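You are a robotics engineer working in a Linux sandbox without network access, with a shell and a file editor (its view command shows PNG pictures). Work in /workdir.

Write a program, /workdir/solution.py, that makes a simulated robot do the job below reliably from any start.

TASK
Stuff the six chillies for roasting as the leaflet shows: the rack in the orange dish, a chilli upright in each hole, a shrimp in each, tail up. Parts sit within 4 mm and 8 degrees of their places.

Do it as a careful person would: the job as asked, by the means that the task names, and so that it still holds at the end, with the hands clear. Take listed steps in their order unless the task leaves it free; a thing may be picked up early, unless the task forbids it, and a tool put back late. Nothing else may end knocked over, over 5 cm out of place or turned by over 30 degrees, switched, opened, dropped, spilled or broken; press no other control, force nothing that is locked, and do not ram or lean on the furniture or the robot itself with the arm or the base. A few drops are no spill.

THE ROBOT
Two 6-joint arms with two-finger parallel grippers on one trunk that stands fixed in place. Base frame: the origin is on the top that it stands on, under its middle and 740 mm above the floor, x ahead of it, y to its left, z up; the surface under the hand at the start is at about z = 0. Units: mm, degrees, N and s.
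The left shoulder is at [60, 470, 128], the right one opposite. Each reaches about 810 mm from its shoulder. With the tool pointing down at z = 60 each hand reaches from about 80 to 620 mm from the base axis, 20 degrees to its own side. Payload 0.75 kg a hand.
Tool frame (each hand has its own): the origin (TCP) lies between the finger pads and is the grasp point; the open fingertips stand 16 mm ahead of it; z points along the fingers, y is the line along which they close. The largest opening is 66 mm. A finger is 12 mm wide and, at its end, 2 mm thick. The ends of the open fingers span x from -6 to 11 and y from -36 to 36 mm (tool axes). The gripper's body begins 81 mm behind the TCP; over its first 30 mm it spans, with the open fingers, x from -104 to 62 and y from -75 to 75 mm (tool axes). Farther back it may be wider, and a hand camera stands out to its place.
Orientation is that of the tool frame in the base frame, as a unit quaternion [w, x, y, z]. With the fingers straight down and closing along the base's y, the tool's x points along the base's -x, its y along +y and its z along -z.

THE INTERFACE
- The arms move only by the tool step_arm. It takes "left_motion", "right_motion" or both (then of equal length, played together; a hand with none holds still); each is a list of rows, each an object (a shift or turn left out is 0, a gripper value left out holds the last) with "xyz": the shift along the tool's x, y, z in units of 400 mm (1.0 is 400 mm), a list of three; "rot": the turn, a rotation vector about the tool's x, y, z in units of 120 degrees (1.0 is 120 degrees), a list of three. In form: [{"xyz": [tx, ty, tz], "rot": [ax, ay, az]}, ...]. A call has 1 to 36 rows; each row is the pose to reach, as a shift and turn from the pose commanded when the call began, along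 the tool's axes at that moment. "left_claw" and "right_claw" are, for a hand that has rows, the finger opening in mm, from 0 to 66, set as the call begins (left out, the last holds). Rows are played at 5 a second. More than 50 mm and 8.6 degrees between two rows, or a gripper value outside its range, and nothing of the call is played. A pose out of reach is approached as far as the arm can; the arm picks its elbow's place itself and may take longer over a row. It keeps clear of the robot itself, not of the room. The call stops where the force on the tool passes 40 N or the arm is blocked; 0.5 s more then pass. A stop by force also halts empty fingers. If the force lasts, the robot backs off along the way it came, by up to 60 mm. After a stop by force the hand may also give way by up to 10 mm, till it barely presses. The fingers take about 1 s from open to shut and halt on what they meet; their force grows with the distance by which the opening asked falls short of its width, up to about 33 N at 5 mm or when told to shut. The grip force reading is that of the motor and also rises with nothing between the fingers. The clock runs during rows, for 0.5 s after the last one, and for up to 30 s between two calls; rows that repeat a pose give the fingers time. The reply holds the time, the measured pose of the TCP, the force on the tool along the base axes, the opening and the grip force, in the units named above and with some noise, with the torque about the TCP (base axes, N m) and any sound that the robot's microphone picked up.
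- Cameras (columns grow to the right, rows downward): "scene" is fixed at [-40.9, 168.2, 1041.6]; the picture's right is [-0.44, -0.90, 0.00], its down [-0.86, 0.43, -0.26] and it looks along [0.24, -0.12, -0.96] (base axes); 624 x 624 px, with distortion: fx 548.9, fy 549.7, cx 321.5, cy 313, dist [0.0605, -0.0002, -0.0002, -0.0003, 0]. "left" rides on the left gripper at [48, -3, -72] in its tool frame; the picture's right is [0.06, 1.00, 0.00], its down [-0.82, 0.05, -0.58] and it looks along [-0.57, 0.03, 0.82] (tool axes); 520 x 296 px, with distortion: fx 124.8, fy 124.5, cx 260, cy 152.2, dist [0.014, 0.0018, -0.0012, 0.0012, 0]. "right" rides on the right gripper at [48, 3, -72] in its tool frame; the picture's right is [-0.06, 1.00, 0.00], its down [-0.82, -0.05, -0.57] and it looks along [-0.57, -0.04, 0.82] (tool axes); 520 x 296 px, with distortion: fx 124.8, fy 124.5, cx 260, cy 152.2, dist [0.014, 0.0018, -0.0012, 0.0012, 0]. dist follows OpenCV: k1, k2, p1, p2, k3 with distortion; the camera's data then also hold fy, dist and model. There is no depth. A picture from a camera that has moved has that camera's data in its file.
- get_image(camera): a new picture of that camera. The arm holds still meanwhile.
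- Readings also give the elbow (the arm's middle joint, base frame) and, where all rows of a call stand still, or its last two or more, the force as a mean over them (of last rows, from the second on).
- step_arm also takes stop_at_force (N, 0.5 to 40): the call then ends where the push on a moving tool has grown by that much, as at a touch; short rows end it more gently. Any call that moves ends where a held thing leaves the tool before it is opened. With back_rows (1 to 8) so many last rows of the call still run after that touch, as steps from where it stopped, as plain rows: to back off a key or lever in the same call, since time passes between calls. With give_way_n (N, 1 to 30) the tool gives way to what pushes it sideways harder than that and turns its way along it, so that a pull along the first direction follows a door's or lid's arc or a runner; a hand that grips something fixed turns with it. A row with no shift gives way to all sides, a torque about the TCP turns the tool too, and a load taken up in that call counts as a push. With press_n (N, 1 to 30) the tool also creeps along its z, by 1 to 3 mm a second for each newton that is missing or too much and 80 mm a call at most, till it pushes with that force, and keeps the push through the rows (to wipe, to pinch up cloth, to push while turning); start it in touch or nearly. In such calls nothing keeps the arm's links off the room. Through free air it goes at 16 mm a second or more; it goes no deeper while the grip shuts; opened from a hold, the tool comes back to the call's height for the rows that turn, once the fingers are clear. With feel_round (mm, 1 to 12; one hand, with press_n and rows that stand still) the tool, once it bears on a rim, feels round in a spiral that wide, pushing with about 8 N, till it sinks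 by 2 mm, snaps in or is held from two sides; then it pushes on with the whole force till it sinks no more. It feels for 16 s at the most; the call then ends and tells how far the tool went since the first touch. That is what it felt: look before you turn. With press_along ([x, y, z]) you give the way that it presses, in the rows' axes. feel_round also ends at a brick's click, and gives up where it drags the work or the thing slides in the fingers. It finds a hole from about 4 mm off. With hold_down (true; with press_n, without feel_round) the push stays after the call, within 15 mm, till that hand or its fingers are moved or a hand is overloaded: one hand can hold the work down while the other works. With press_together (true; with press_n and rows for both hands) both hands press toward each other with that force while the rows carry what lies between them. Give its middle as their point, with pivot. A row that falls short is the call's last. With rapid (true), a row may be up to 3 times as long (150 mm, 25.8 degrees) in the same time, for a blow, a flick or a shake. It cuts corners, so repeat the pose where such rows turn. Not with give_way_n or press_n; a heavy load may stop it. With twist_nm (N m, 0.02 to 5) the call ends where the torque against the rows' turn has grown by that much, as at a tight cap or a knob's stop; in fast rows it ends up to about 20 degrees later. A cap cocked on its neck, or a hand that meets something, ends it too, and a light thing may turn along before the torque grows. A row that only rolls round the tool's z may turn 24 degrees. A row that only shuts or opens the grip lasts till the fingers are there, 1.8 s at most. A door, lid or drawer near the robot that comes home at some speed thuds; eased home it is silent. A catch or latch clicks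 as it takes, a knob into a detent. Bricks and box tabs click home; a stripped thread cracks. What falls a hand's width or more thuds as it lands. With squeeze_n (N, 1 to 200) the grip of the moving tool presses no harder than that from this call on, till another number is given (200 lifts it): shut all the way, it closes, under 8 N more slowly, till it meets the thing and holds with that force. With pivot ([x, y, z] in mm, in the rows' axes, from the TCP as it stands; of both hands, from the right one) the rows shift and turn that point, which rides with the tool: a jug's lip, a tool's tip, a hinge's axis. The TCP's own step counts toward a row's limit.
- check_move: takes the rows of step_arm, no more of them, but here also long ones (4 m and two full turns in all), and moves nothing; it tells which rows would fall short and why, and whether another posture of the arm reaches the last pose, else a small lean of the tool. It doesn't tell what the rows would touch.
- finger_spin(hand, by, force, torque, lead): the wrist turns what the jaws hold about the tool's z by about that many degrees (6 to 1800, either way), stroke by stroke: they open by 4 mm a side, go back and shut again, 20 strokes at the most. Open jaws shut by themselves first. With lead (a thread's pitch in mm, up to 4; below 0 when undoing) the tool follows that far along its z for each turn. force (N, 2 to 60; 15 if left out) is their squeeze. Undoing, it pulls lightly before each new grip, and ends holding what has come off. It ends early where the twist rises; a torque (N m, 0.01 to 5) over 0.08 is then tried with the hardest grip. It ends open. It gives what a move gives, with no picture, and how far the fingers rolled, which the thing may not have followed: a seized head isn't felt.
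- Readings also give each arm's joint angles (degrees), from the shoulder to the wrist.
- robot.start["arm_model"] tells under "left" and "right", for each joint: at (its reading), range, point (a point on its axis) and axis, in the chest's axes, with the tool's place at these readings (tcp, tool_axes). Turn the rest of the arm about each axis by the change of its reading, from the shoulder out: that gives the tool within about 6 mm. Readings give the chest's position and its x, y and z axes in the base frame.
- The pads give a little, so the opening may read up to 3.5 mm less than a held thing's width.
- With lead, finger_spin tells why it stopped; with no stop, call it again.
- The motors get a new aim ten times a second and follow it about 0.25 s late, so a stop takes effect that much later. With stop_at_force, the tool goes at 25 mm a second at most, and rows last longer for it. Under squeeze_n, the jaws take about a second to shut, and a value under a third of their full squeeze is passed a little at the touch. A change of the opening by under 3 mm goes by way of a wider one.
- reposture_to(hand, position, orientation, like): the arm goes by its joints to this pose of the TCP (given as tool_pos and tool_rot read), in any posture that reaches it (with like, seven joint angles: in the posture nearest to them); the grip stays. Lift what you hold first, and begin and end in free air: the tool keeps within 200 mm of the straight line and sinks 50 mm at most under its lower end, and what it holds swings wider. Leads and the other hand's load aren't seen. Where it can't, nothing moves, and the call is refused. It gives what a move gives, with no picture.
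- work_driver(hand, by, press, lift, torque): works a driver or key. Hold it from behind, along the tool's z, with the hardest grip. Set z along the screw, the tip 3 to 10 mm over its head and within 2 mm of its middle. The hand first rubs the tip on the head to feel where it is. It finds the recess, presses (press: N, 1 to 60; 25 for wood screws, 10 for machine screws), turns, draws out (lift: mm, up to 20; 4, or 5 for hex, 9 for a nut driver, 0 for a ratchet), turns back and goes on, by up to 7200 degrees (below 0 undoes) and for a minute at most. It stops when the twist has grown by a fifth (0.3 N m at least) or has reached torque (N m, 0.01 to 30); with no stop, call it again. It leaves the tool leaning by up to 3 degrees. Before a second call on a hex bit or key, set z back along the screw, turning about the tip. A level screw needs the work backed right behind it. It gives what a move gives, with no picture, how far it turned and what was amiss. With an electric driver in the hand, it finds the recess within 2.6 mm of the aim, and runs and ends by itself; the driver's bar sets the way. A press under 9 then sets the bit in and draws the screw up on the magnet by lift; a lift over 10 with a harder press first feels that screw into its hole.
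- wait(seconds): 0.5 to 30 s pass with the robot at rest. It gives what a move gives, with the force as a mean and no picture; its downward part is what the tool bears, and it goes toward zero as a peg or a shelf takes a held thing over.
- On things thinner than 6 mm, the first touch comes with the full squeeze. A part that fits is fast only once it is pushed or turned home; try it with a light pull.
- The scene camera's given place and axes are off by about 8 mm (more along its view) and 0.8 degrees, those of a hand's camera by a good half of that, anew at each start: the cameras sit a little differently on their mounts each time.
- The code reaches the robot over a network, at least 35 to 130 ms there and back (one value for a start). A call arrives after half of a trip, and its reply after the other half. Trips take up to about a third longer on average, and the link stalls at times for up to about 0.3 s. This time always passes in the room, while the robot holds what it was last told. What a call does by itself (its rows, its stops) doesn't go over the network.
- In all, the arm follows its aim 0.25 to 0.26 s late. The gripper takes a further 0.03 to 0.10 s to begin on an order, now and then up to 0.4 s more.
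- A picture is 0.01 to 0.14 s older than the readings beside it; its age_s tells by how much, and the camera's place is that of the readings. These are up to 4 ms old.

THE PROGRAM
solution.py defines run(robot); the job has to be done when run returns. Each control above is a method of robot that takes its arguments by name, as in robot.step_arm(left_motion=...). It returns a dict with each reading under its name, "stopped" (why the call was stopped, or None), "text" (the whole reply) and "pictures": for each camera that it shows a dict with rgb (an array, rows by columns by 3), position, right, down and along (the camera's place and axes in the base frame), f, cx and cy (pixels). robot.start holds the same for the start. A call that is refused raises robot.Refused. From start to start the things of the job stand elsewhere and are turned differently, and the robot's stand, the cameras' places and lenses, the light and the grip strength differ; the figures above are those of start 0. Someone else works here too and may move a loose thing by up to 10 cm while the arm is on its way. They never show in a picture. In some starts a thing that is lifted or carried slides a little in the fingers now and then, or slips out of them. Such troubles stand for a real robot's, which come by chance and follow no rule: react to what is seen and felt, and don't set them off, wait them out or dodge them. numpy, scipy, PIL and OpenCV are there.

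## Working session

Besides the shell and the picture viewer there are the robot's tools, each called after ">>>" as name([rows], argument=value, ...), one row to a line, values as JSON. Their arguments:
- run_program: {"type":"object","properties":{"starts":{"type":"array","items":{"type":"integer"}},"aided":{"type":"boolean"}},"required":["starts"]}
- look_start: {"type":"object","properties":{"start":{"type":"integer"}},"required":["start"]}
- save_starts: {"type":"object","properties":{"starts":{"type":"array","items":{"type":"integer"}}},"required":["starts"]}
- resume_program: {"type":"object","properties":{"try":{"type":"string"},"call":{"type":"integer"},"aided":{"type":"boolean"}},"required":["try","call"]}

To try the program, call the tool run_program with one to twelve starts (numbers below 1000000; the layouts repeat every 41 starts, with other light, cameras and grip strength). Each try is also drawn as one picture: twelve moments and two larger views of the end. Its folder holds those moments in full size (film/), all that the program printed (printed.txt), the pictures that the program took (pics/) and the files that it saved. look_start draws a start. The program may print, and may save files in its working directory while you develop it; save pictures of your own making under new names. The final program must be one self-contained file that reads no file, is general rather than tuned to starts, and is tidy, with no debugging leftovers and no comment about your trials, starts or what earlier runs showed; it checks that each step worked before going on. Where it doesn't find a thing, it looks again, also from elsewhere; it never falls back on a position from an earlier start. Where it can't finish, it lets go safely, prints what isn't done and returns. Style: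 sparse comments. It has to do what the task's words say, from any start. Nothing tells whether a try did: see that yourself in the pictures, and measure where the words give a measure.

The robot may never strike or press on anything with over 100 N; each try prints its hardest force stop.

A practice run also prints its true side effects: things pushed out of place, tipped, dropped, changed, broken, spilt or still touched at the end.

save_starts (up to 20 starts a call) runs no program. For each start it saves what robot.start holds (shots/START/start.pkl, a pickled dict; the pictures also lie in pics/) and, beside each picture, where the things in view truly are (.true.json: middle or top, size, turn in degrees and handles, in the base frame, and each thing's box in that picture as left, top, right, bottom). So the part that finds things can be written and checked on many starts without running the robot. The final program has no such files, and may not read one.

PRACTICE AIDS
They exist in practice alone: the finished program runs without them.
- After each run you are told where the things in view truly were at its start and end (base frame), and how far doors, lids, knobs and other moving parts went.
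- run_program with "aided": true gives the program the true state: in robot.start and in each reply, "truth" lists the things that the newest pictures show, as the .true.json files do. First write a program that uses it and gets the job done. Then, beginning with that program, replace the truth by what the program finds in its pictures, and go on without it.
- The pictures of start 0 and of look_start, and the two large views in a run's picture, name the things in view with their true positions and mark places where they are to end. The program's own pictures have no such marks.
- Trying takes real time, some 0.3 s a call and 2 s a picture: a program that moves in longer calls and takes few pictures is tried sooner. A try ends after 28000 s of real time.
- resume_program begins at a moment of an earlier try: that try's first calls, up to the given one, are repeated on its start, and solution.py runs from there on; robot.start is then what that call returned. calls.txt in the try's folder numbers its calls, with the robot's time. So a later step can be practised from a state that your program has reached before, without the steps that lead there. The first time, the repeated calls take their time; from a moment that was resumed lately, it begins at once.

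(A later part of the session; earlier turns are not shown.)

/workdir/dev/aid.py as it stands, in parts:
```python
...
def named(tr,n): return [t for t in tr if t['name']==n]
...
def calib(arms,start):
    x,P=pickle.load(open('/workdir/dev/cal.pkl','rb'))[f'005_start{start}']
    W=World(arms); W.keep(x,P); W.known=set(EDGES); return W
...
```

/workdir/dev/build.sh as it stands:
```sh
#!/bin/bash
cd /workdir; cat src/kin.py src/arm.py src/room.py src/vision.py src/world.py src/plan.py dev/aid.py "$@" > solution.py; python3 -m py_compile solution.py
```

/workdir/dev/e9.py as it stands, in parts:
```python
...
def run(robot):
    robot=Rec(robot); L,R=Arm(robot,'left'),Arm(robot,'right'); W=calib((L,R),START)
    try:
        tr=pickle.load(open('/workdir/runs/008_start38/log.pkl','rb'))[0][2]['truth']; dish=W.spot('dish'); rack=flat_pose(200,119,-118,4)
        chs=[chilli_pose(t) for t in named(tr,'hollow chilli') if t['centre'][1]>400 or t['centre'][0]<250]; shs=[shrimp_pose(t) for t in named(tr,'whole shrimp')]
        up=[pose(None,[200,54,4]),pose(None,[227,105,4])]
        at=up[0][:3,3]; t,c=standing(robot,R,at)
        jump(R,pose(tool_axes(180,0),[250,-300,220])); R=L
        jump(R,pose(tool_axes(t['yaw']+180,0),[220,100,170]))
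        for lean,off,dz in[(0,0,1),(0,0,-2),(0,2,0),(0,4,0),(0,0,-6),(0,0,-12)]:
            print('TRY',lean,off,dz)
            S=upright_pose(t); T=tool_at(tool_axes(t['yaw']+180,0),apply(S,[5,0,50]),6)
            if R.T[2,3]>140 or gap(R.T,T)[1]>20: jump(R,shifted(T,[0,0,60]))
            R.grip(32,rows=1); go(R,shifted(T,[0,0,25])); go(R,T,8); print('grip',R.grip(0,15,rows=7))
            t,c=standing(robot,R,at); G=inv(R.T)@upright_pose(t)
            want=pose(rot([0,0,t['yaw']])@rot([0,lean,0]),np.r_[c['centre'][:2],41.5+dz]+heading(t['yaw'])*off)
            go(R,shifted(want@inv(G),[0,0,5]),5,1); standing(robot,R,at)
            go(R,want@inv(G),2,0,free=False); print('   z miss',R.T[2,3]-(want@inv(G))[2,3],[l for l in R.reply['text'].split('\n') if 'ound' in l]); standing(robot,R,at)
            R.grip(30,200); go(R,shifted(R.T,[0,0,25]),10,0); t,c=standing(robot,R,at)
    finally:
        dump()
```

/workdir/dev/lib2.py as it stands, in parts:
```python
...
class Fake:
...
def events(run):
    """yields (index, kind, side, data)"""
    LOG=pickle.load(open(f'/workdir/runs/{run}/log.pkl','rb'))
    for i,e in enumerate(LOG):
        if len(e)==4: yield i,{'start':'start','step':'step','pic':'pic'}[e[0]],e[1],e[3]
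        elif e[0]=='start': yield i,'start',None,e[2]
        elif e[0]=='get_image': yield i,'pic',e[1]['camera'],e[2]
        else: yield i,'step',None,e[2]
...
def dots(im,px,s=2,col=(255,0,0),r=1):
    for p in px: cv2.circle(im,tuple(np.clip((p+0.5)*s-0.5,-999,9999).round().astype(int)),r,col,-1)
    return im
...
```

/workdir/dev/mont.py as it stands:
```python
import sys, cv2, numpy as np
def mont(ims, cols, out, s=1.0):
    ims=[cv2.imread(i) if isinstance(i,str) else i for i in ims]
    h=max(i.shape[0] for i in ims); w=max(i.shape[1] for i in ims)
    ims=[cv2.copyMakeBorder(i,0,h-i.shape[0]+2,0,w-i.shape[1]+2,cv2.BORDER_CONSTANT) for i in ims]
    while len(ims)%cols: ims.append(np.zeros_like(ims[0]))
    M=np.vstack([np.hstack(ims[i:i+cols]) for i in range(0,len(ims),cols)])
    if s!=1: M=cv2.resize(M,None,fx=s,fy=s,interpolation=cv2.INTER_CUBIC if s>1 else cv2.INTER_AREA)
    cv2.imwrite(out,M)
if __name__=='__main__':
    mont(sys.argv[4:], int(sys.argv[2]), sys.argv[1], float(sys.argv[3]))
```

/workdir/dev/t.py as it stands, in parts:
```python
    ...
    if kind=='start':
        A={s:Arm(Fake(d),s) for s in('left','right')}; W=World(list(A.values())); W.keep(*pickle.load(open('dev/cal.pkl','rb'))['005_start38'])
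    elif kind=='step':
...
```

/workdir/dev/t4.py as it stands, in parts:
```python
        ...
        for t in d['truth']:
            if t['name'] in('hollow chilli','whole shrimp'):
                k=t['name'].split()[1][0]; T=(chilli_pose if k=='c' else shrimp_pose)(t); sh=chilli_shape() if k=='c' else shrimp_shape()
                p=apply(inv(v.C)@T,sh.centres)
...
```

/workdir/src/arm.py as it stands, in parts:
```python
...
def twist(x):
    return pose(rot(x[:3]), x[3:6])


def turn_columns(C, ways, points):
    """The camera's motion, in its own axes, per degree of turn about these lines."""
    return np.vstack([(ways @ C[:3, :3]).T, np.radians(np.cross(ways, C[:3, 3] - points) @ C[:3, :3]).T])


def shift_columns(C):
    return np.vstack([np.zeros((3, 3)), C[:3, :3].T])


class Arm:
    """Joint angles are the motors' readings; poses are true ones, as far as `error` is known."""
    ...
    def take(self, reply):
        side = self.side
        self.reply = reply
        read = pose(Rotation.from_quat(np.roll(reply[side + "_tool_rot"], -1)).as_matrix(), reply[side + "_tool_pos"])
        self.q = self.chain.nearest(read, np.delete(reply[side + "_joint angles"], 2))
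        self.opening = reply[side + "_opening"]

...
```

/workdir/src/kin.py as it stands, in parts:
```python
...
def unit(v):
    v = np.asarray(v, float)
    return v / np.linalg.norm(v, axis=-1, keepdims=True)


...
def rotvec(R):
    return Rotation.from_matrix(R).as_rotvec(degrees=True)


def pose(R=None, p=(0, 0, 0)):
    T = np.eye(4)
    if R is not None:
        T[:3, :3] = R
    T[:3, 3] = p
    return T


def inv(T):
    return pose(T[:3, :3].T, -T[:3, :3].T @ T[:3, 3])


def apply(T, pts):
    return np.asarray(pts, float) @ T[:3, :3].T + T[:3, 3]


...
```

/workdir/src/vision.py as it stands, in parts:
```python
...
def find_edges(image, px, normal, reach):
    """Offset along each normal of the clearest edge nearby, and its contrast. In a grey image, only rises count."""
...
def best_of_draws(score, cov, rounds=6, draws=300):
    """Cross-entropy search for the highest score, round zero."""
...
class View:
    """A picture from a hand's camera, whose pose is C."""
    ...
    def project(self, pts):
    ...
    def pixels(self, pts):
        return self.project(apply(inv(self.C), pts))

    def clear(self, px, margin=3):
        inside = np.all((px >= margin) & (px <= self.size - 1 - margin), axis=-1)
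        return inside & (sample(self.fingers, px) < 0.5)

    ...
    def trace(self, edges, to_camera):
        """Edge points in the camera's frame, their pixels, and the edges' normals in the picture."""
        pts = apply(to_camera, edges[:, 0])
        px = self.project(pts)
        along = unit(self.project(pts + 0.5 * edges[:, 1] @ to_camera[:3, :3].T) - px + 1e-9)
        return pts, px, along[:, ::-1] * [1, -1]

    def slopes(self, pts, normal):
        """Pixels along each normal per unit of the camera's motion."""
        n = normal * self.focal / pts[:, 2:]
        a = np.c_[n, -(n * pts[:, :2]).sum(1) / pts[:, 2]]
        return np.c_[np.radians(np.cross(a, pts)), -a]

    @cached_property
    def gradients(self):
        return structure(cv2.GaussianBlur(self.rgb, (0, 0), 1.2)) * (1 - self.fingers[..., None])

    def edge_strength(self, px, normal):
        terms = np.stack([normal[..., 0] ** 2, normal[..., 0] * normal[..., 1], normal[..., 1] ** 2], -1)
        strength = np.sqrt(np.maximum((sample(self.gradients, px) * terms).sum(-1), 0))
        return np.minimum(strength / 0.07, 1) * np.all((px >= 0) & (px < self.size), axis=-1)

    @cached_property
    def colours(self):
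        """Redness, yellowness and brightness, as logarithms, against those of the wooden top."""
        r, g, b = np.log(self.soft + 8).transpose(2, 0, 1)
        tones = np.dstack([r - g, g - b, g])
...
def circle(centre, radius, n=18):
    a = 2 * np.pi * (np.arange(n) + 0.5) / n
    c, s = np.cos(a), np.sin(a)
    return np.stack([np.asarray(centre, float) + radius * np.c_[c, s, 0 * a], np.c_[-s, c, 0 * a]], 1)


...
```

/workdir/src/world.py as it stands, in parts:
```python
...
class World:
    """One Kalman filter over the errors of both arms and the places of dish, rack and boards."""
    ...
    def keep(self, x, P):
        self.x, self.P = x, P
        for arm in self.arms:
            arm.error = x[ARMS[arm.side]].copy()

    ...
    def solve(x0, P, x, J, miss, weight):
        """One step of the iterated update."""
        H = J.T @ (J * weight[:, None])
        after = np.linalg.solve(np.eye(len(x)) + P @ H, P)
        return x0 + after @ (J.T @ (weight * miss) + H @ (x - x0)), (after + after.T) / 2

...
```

View /workdir/v/a.png

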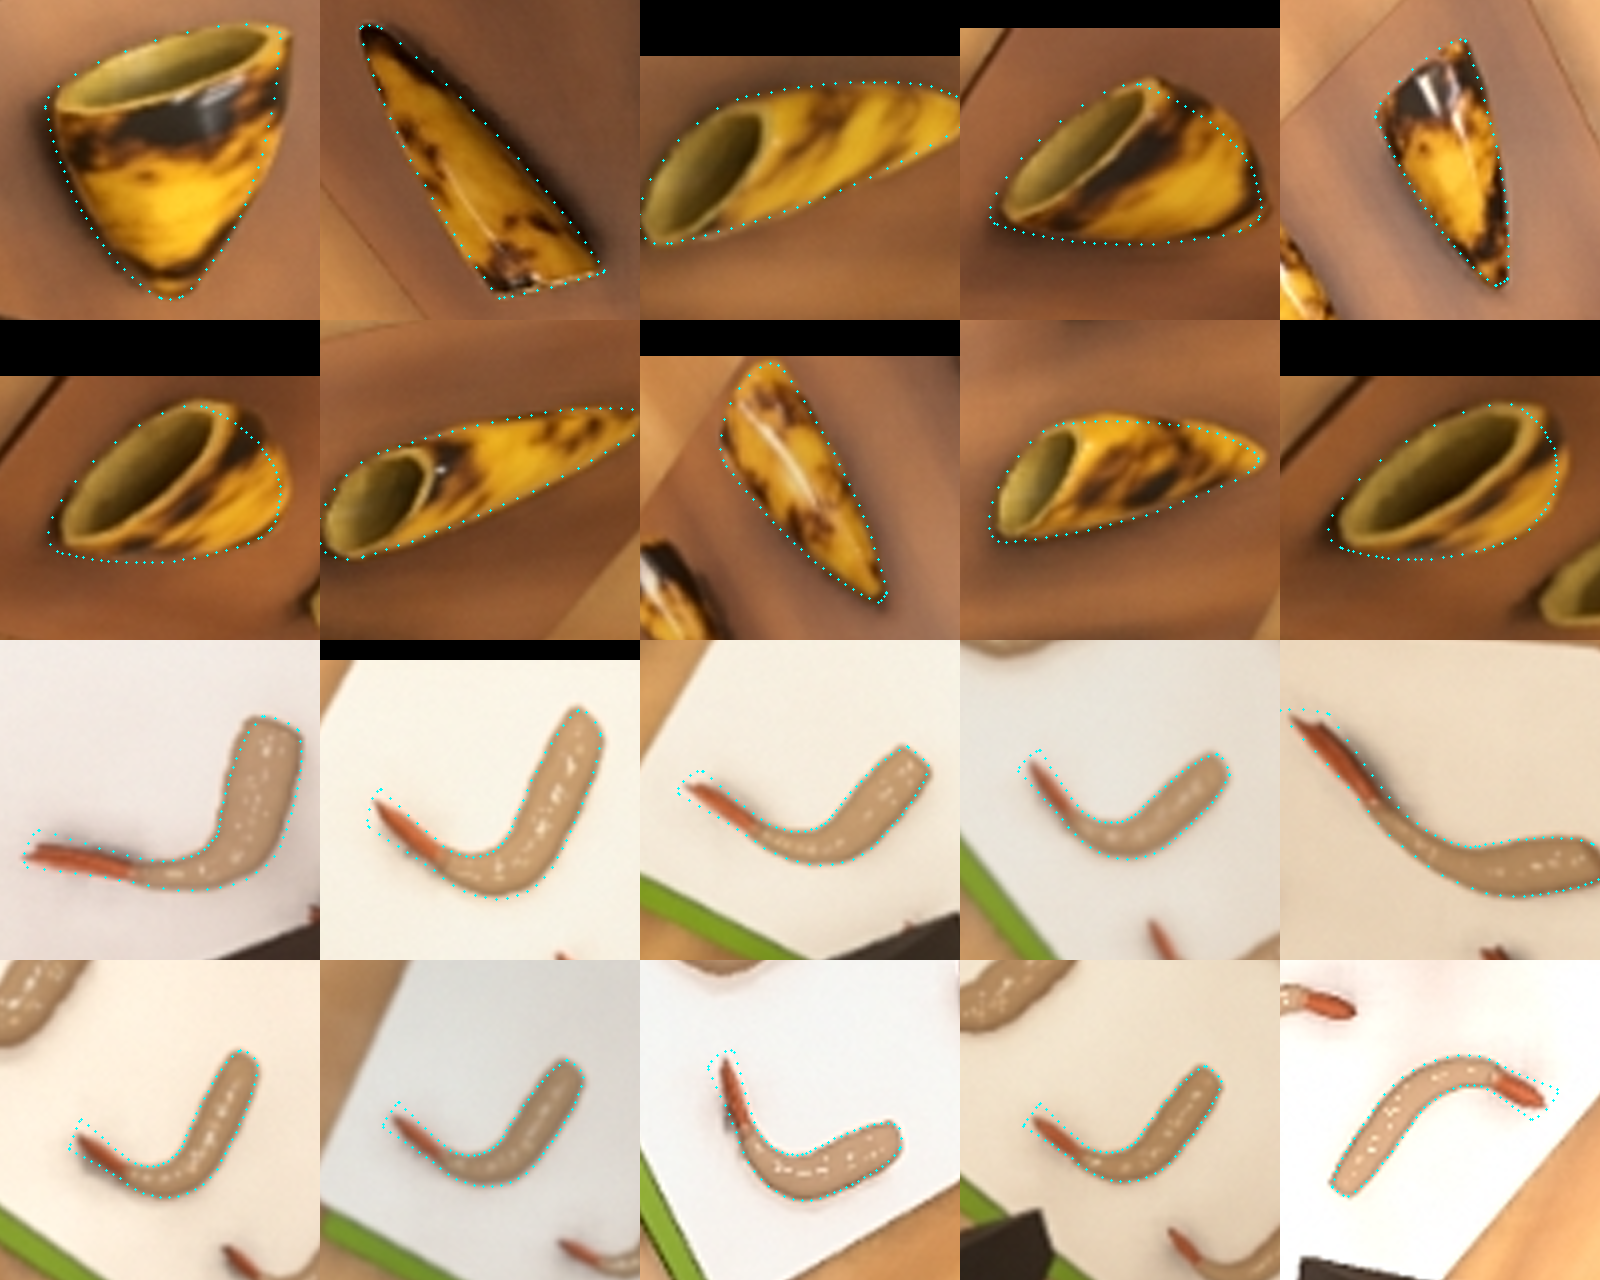

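```bash
cd /workdir; cat > src/shapes.py <<'E'


# ------------------------------------------------------------------ shapes

LENGTH, MOUTH, BORE = 72.0, 16.8, 14.0


class Shape:
    """Rings strung along a line in the x-z plane; `radii` lie in that plane and `widths` across it."""

    def __init__(self, x, z, radii, widths, bore=None):
        self.centres, self.radii, self.bore = np.c_[x, 0 * x, z], radii, bore
        self.stretch = np.c_[np.ones(len(x)), widths / radii, np.ones(len(x))]
        step = np.gradient(self.centres, axis=0)
        self.along, self.slope = unit(step), np.gradient(np.maximum(radii, widths)) / np.linalg.norm(step, axis=1)
        self.balls = np.c_[self.centres, np.maximum(radii, widths)][1:-1:3]
        if bore:
            self.balls = np.vstack([self.balls[:-1], np.c_[self.ring(-1, 8, radii[-1] - 3)[:, 0] - [0, 0, 4], np.full(8, 4.5)]])

    def flanks(self, eye):
        """Where lines of sight graze the body: points and outward normals."""
        d = (eye - self.centres) / self.stretch
        ahead = (d * self.along).sum(1)
        across = d - ahead[:, None] * self.along + 1e-9
        c = (self.radii + self.slope * ahead) / np.linalg.norm(across, axis=1)
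        u, s = unit(across), np.sqrt(np.maximum(1 - c * c, 0))
        out = []
        for side in (1, -1):
            radial = c[:, None] * u + side * s[:, None] * np.cross(self.along, u)
            normal = unit((radial - self.slope[:, None] * self.along) / self.stretch)
            out.append(np.stack([self.centres + self.radii[:, None] * radial * self.stretch, normal], 1)[s > 0.3])
        return np.vstack(out)

    def ring(self, k, n, radius=None):
        a = 2 * np.pi * (np.arange(n) + 0.5) / n
        radial = np.cos(a)[:, None] * np.cross([0, 1, 0], self.along[k]) + np.sin(a)[:, None] * [0, 1, 0]
        return np.stack([self.centres[k] + (radius or self.radii[k]) * radial * self.stretch[k], unit(radial / self.stretch[k])], 1)

    def end(self, k, n, eye):
        """The part of an end's rim that lies on the outline."""
        ring, out = self.ring(k, n), self.along[k] * (1 if k else -1)
        sight = unit(eye - ring[:, 0])
        side, facing = ((ring[:, 1] - self.slope[k] * self.along[k]) * sight).sum(1), sight @ out
        normal = unit(np.abs(facing)[:, None] * ring[:, 1] + np.abs(side)[:, None] * out + 1e-9)
        return np.stack([ring[:, 0], normal], 1)[side * facing < 0]

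    def outline(self, eye):
        """Edges as points and directions, with the body on their left."""
        surface = np.vstack([self.flanks(eye), self.end(0, 8, eye), self.end(-1, 28 if self.bore else 6, eye)])
        edges = np.stack([surface[:, 0], unit(np.cross(eye - surface[:, 0], surface[:, 1]))], 1)
        if not self.bore:
            return edges[~shaded(eye, edges[:, 0], np.c_[self.centres, self.radii - 1.5], both_ways=True)]
        if unit(eye - self.centres[-1])[2] > 0.3:
            edges = np.vstack([edges, circle(self.centres[-1], self.bore, 28)])
        return edges


def shaded(eye, pts, balls, both_ways=False):
    """Which points have one of these balls between them and the eye."""
    rays, spots = unit(pts - eye), balls[:, :3] - eye
    along = rays @ spots.T
    hit = (spots * spots).sum(1) - along ** 2 < np.maximum(balls[:, 3], 0) ** 2
    return (hit & (both_ways | (along < np.linalg.norm(pts - eye, axis=1)[:, None]))).any(axis=1)


def placed(T, balls, margin=0.0):
    return np.c_[apply(T, balls[:, :3]), balls[:, 3] + margin]


def chilli_shape(radii=(2.0, 3.9, 6.5, 10, 12.5, 15, 16.4, MOUTH), bore=BORE, start=0.5):
    z = np.linspace(start, LENGTH, 22)
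    radii = np.interp(z, (0, 3.5, 10, 20, 30, 45, 60, LENGTH), radii)
    return Shape(0 * z, z, radii, radii, bore)


def shrimp_shape(radii=(5.5, 7, 8, 8.5, 8.3, 7, 5.2, 3.6, 2.8, 1.2), widths=(4.2, 5, 5.5), line=(37.0, 23.0, 90.0, 94.0, 0.0)):
    straight, bend, sweep, length, start = line
    s = np.linspace(start, length, 33)
    a = np.clip((s - straight) / bend, 0, np.radians(sweep))
    rest = s - straight - a * bend
    x, z = bend * (1 - np.cos(a)) + rest * np.sin(a), straight + bend * np.sin(a) + rest * np.cos(a)
    knots, s = (0, 5, 14, 25, 37, 50, 62, 73, 82, 94), np.linspace(0, 94, 33)
    return Shape(x, z, np.interp(s, knots, radii), np.interp(s, knots, [*radii[:7], *widths]))


def fit(outline, guess, pivot, spread, sights, search=True):
    """Lay an outline on pictures, turning and shifting it about the frame `pivot` within `spread`.

    `sights` pairs each view with a test for hidden points. Gives the pose, the edges in sight and the share met."""
    spread, local, z = np.asarray(spread, float), inv(pivot) @ guess, np.zeros(6)

    def traces(z):
        T = pivot @ twist(z * spread) @ local
        for view, hidden in sights:
            edges = outline(apply(inv(T), view.C[:3, 3]))
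            pts, px, normal = view.trace(edges, inv(view.C) @ T)
            ok = view.clear(px, 2) & (pts[:, 2] > 0.4 * np.linalg.norm(pts, axis=1)) & ~hidden(view.C[:3, 3], apply(T, edges[:, 0]))
            if ok.any():
                yield view, edges[ok], pts[ok], px[ok], normal[ok]

    if search:
        seen = list(traces(z))

        def score(Z):
            turns = Rotation.from_rotvec(Z[:, :3] * spread[:3], degrees=True).as_matrix().transpose(0, 2, 1)
            total = np.zeros(len(Z))
            for view, edges, _, _, normal in seen:
                moved = apply(local, edges[:, 0]) @ turns + (Z[:, 3:] * spread[3:])[:, None]
                total += view.edge_strength(view.pixels(apply(pivot, moved)), normal).sum(1)
            return total / 2

        z = best_of_draws(score, 1.3 * np.eye(6), rounds=5, draws=200)
    for reach in (3, 3, 2, 2, 1.5):
        H, g, met = np.eye(6), -z, []
        centre = apply(pivot, z[3:] * spread[3:])
        for view, _, pts, px, normal in traces(z):
            offset, contrast = find_edges(view.soft, px, normal, reach)
            moves = np.c_[turn_columns(view.C, pivot[:3, :3].T, centre), shift_columns(view.C) @ pivot[:3, :3]]
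            J = -view.slopes(pts, normal) @ moves * spread
            weight = (contrast > 0.07) / (1 + (4 * offset / reach) ** 2)
            H, g = H + J.T @ (J * weight[:, None]), g + J.T @ (weight * offset)
            met += list((contrast > 0.07) & (np.abs(offset) < 0.9))
        z = z + np.linalg.solve(H, g)
    return pivot @ twist(z * spread) @ local, len(met), float(np.mean(met)) if met else 0.0
E
cat > dev/t5.py <<'E'
import os; os.environ['PARTS']='kin arm room vision shapes world'
exec(open('/workdir/dev/lib2.py').read())
D=pickle.load(open('/tmp/items.pkl','rb'))
def mk(d): v=View.__new__(View); v.__dict__.update(d); return v
none=lambda e,p:np.zeros(len(p),bool)
def refine(items,make,p0,sig,mid):
    p=np.array(p0,float); Ts=[T for _,T,_ in items]
    for it in range(4):
        sh=make(p); H=np.diag(1/np.array(sig,float)**2); g=H@(p0-p); sc=[]; dd=[]
        for i,(v,T0,_) in enumerate(items):
            piv=pose(None,apply(T0,mid)); sp=np.array([.7,.7,1,1.5,1.5,.7])
            T,n,share=fit(sh.outline,T0,piv,sp,[(v,none)]); sc.append(share); dd.append(np.r_[rotvec(T0[:3,:3].T@T[:3,:3]),apply(inv(T0)@T,mid)-mid])
            eye=apply(inv(T),v.C[:3,3]); E=sh.outline(eye); pts,px,nm=v.trace(E,inv(v.C)@T); off,con=find_edges(v.soft,px,nm,2); w=(con>.07)/(1+(2*off)**2)*v.clear(px)
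            J=[]
            for e in np.eye(len(p)):
                E2=make(p+1e-4*e).outline(eye)
                J.append(((v.pixels(apply(T,E2[:,0]))-px)*nm).sum(1)/1e-4 if len(E2)==len(E) else 0*off)
            J=np.array(J).T; A=-v.slopes(pts,nm)@np.c_[turn_columns(v.C,np.eye(3),piv[:3,3]),shift_columns(v.C)]*sp
            z=np.r_[rotvec(T[:3,:3]@T0[:3,:3].T),apply(T,mid)-apply(T0,mid)]/sp
            Haa=A.T@(A*w[:,None])+np.eye(6); Hpa=J.T@(A*w[:,None]); ga=A.T@(w*off)-z
            H=H+J.T@(J*w[:,None])-Hpa@np.linalg.solve(Haa,Hpa.T); g=g+J.T@(w*off)-Hpa@np.linalg.solve(Haa,ga)
        p=p+np.linalg.solve(H,g); print(p,np.mean(sc).round(2),np.min(sc).round(2))
    print(np.mean(dd,0),np.std(dd,0))
refine([(mk(d),T,z) for d,T,z in D['s']],lambda p:shrimp_shape(p[:10],p[10:13],p[13:]),[5.5, 7, 8, 8.5, 8.3, 7, 5.2, 3.6, 2.8, 1.2,4.2,5,5.5,37,23,90,94,0],[1]*13+[2,2,3,2,1],np.array([18,0,32.]))
refine([(mk(d),T,z) for d,T,z in D['c']],lambda p:chilli_shape(p[:8],p[8],p[9]),[2.0, 3.9, 6.5, 10, 12.5, 15, 16.4,16.8,14,.5],[1]*10,np.array([0,0,36.]))
E
python3 dev/t5.py
```

```text
[ 5.73  7.88  8.71  8.75  8.35  7.13  5.75  3.85  3.13  1.74  4.13  5.25  5.62 36.08 24.07 90.18 93.42  0.68] 0.95 0.87
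[ 5.91  7.98  8.73  8.78  8.36  7.15  5.8   3.97  3.26  1.93  4.16  5.27  5.84 35.99 24.22 90.13 93.23  0.84] 0.97 0.9
[ 6.    7.99  8.74  8.77  8.35  7.15  5.81  4.02  3.32  2.02  4.2   5.27  5.96 35.97 24.26 90.09 93.12  0.89] 0.97 0.9
[ 6.04  7.99  8.74  8.77  8.36  7.15  5.81  4.05  3.34  2.08  4.23  5.26  6.02 35.96 24.28 90.06 93.05  0.91] 0.97 0.9
[-0.03 -0.03  0.02 -0.1   0.01  0.03] [0.03 0.18 0.02 0.32 0.04 0.34]
[ 1.75  3.7   6.51  9.73 12.38 14.91 16.6  16.25 14.07  0.78] 0.71 0.56
[ 1.53  3.55  6.48  9.53 12.3  14.85 16.72 16.   14.09  0.98] 0.75 0.41
[ 1.39  3.45  6.46  9.41 12.25 14.8  16.8  15.84 14.1   1.06] 0.76 0.37
[ 1.32  3.36  6.44  9.34 12.22 14.77 16.86 15.73 14.12  1.07] 0.77 0.37
[ 0.2   0.   -0.02 -0.04 -0.26 -0.12] [0.28 0.14 0.02 0.14 0.97 0.63]
```

```bash
cd /workdir; cat > dev/t6.py <<'E'
s=open('/workdir/dev/t5.py').read(); exec(s[:s.index('refine([(mk')])
x,P=pickle.load(open('/workdir/dev/cal.pkl','rb'))['005_start38']
items=[]
for run in('008_start38','009_start38','011_start38','012_start38','013_start38'):
    for i,k,s,d in events(run):
        if k=='start': arms={s:Arm(Fake(d),s) for s in('left','right')}; W=World(arms.values()); W.keep(x,P)
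        elif k=='step':
            for a in arms.values(): a.take(d)
        elif s!='scene':
            v=View(arms[s],d['pictures'][s]); sh=[t for t in named(d['truth'],'whole shrimp') if t['centre'][2]>30]
            for t in named(d['truth'],'hollow chilli'):
                if t['tilt']<2 and not any(np.hypot(*(np.array(u['centre'])-t['centre'])[:2])<40 for u in sh):
                    T=pose(None,np.array(t['centre'])-[0,0,36]); p=apply(inv(v.C)@T,[[0,0,72],[0,0,50]])
                    if v.clear(v.project(p),8).all() and p[0,2]<170: items.append((v,T,p[0,2]))
print(len(items)); items=items[::2]
none=lambda e,p:p[:,2]<47
lying=[(mk(d),T,z) for d,T,z in D['c']]
import functools
src=open('/workdir/dev/t5.py').read()
exec(src[src.index('def refine'):src.index('refine([(mk')].replace("[(v,none)]","[(v,lambda e,p:(p[:,2]<47)&(T0[2,2]>.9))]").replace("*v.clear(px)","*v.clear(px)*((apply(T,E[:,0])[:,2]>47)|(T0[2,2]<.9))"))
refine(items+lying,lambda p:chilli_shape(p[:8],p[8],p[9]),[1.5, 3.5, 6.5, 9.5, 12.3, 14.8, 16.8,15.6,13,1],[1]*10,np.array([0,0,36.]))
ims=[]; sh=chilli_shape([1.5, 3.5, 6.5, 9.5, 12.3, 14.8, 16.8,15.6],13,1)
for v,T,z in sorted(items,key=lambda e:e[2])[:10]:
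    T,n,share=fit(sh.outline,T,pose(None,apply(T,[0,0,42])),[1,1,.01,2,2,1],[(v,none)])
    E=sh.outline(apply(inv(T),v.C[:3,3])); px=v.pixels(apply(T,E[E[:,0,2]>43,0]))
    c=((px.min(0)+px.max(0))/2).astype(int); im=cv2.copyMakeBorder(dots(big(v,4),px,4,(255,255,0),1),160,160,160,160,0); ims.append(im[4*c[1]:4*c[1]+320,4*c[0]:4*c[0]+320])
cv2.imwrite('/workdir/v/a.png',np.vstack([np.hstack(ims[i:i+5]) for i in range(0,10,5)]))
E
python3 dev/t6.py
```

```text
53
[ 1.33  3.35  6.48  9.4  12.26 14.77 16.89 15.54 13.29  1.07] 0.69 0.38
[ 1.23  3.27  6.46  9.37 12.23 14.76 16.96 15.49 13.56  1.08] 0.71 0.4
[ 1.16  3.23  6.45  9.35 12.21 14.76 17.02 15.44 13.73  1.07] 0.73 0.37
[ 1.11  3.23  6.44  9.34 12.2  14.74 17.05 15.37 13.83  1.04] 0.74 0.39
[ 0.08  0.01 -0.01  0.07 -0.08 -0.  ] [0.26 0.14 0.02 0.31 0.85 0.53]
```

View /workdir/v/a.png

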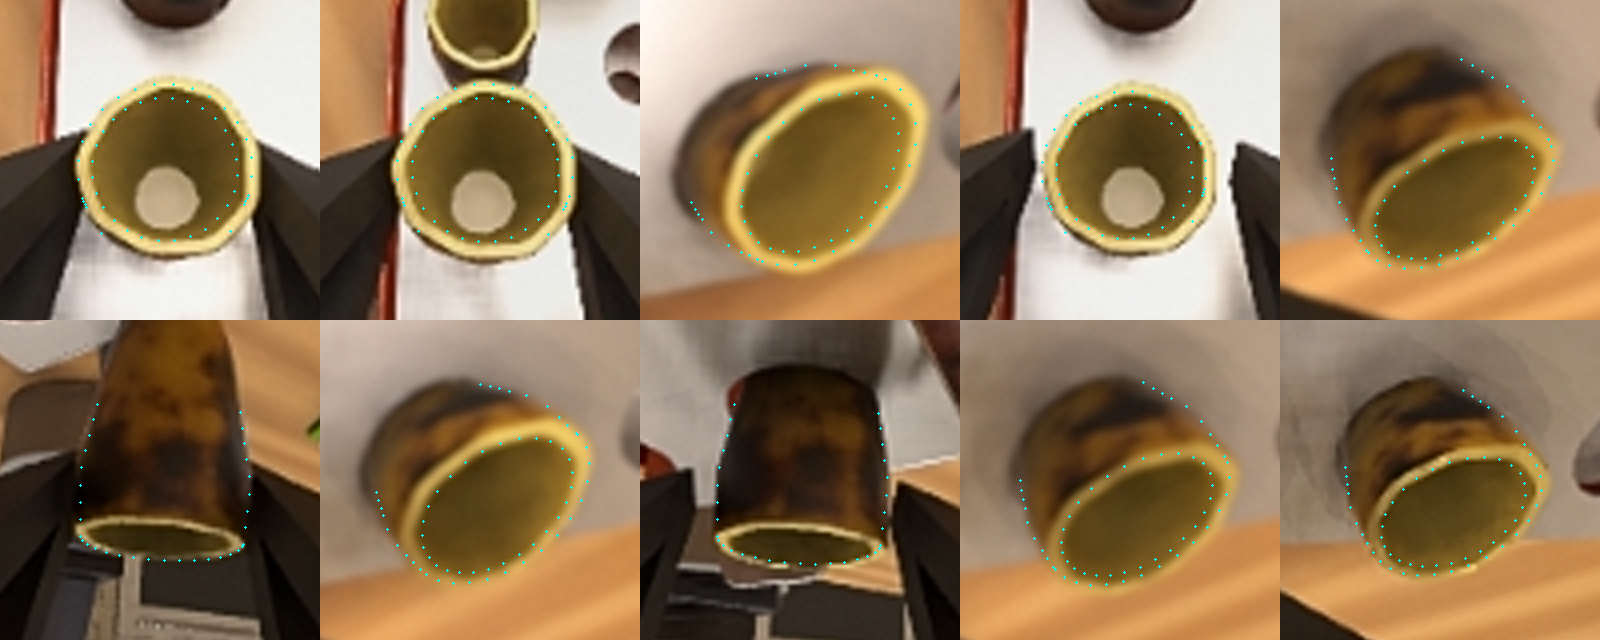

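```bash
cd /workdir; python3 - <<'E'
s=open('src/shapes.py').read()
a=s.index("    def outline(self, eye):"); b=s.index("def shaded(")
s=s[:a]+'''    def outline(self, eye):
        """Edges as points and directions, and which of them lie inside a bright rim."""
        open_end = self.bore and unit(eye - self.centres[-1])[2] > 0.25
        surface = np.vstack([self.flanks(eye), self.end(0, 8, eye), self.end(-1, 28 if self.bore else 6, eye)])
        edges = np.stack([surface[:, 0], unit(np.cross(eye - surface[:, 0], surface[:, 1]))], 1)
        if not self.bore:
            edges = edges[~shaded(eye, edges[:, 0], np.c_[self.centres, self.radii - 1.5], both_ways=True)]
        elif open_end:
            edges = np.vstack([edges[edges[:, 0, 2] < LENGTH - 1], circle(self.centres[-1], self.bore, 30) * [[1], [-1]]])
        return edges, (edges[:, 0, 2] > LENGTH - 1) & bool(open_end)


'''+s[b:]
s=s.replace("edges = outline(apply(inv(T), view.C[:3, 3]))","edges, rim = outline(apply(inv(T), view.C[:3, 3]))")
s=s.replace("yield view, edges[ok], pts[ok], px[ok], normal[ok]","yield view, edges[ok], rim[ok], pts[ok], px[ok], normal[ok]")
s=s.replace("for view, edges, _, _, normal in seen:","for view, edges, *_, normal in seen:")
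s=s.replace("for view, _, pts, px, normal in traces(z):\n            offset, contrast = find_edges(view.soft, px, normal, reach)","for view, _, rim, pts, px, normal in traces(z):\n            offset, contrast = np.where(rim, find_edges(view.glow, px, normal, reach), find_edges(view.soft, px, normal, reach))")
s=s.replace("LENGTH, MOUTH, BORE = 72.0, 16.8, 14.0","LENGTH, MOUTH, BORE = 72.0, 16.2, 14.0")
s=s.replace("radii=(2.0, 3.9, 6.5, 10, 12.5, 15, 16.4, MOUTH), bore=BORE, start=0.5","radii=(1.3, 3.3, 6.5, 9.4, 12.2, 14.8, 16.7, MOUTH), bore=BORE, start=1.0")
s=s.replace("radii=(5.5, 7, 8, 8.5, 8.3, 7, 5.2, 3.6, 2.8, 1.2), widths=(4.2, 5, 5.5), line=(37.0, 23.0, 90.0, 94.0, 0.0)","radii=(6, 7.9, 8.6, 8.6, 8.2, 7, 5.7, 3.9, 3.2, 2), widths=(4.2, 5.3, 6), line=(36.0, 24.3, 90.0, 93.1, 0.9)")
open('src/shapes.py','w').write(s)
s=open('src/vision.py').read()
s=s.replace('''    @cached_property
    def redness(''','''    @cached_property
    def glow(self):
        return 0.04 * np.sqrt(self.soft[..., 0] + self.soft[..., 1])

    @cached_property
    def redness(''')
open('src/vision.py','w').write(s)
s=open('dev/t5.py').read()
s=s.replace("E=sh.outline(eye);","E,rim=sh.outline(eye);").replace("off,con=find_edges(v.soft,px,nm,2)","off,con=np.where(rim,find_edges(v.glow,px,nm,2),find_edges(v.soft,px,nm,2))").replace(".outline(eye)\n",".outline(eye)[0]\n")
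open('dev/t5.py','w').write(s)
s=open('dev/t6.py').read()
s=s.replace("16.8,15.6,13,1]","16.7,16.2,14,1]").replace("sh=chilli_shape([1.5, 3.5, 6.5, 9.5, 12.3, 14.8, 16.8,15.6],13,1)","sh=chilli_shape()").replace("v.C[:3,3])); px","v.C[:3,3]))[0]; px")
open('dev/t6.py','w').write(s)
E
python3 dev/t6.py
```

```text
53
[ 1.3   3.33  6.47  9.39 12.2  14.83 16.84 16.02 13.8   1.12] 0.74 0.28
[ 1.18  3.22  6.44  9.35 12.17 14.84 16.9  15.96 13.72  1.17] 0.77 0.3
[ 1.11  3.14  6.41  9.34 12.16 14.86 16.94 15.93 13.68  1.18] 0.77 0.3
[ 1.06  3.09  6.37  9.32 12.15 14.86 16.96 15.93 13.66  1.18] 0.77 0.3
[ 0.1   0.05 -0.01  0.25  0.02  0.01] [0.25 0.16 0.02 0.51 0.87 0.51]
```

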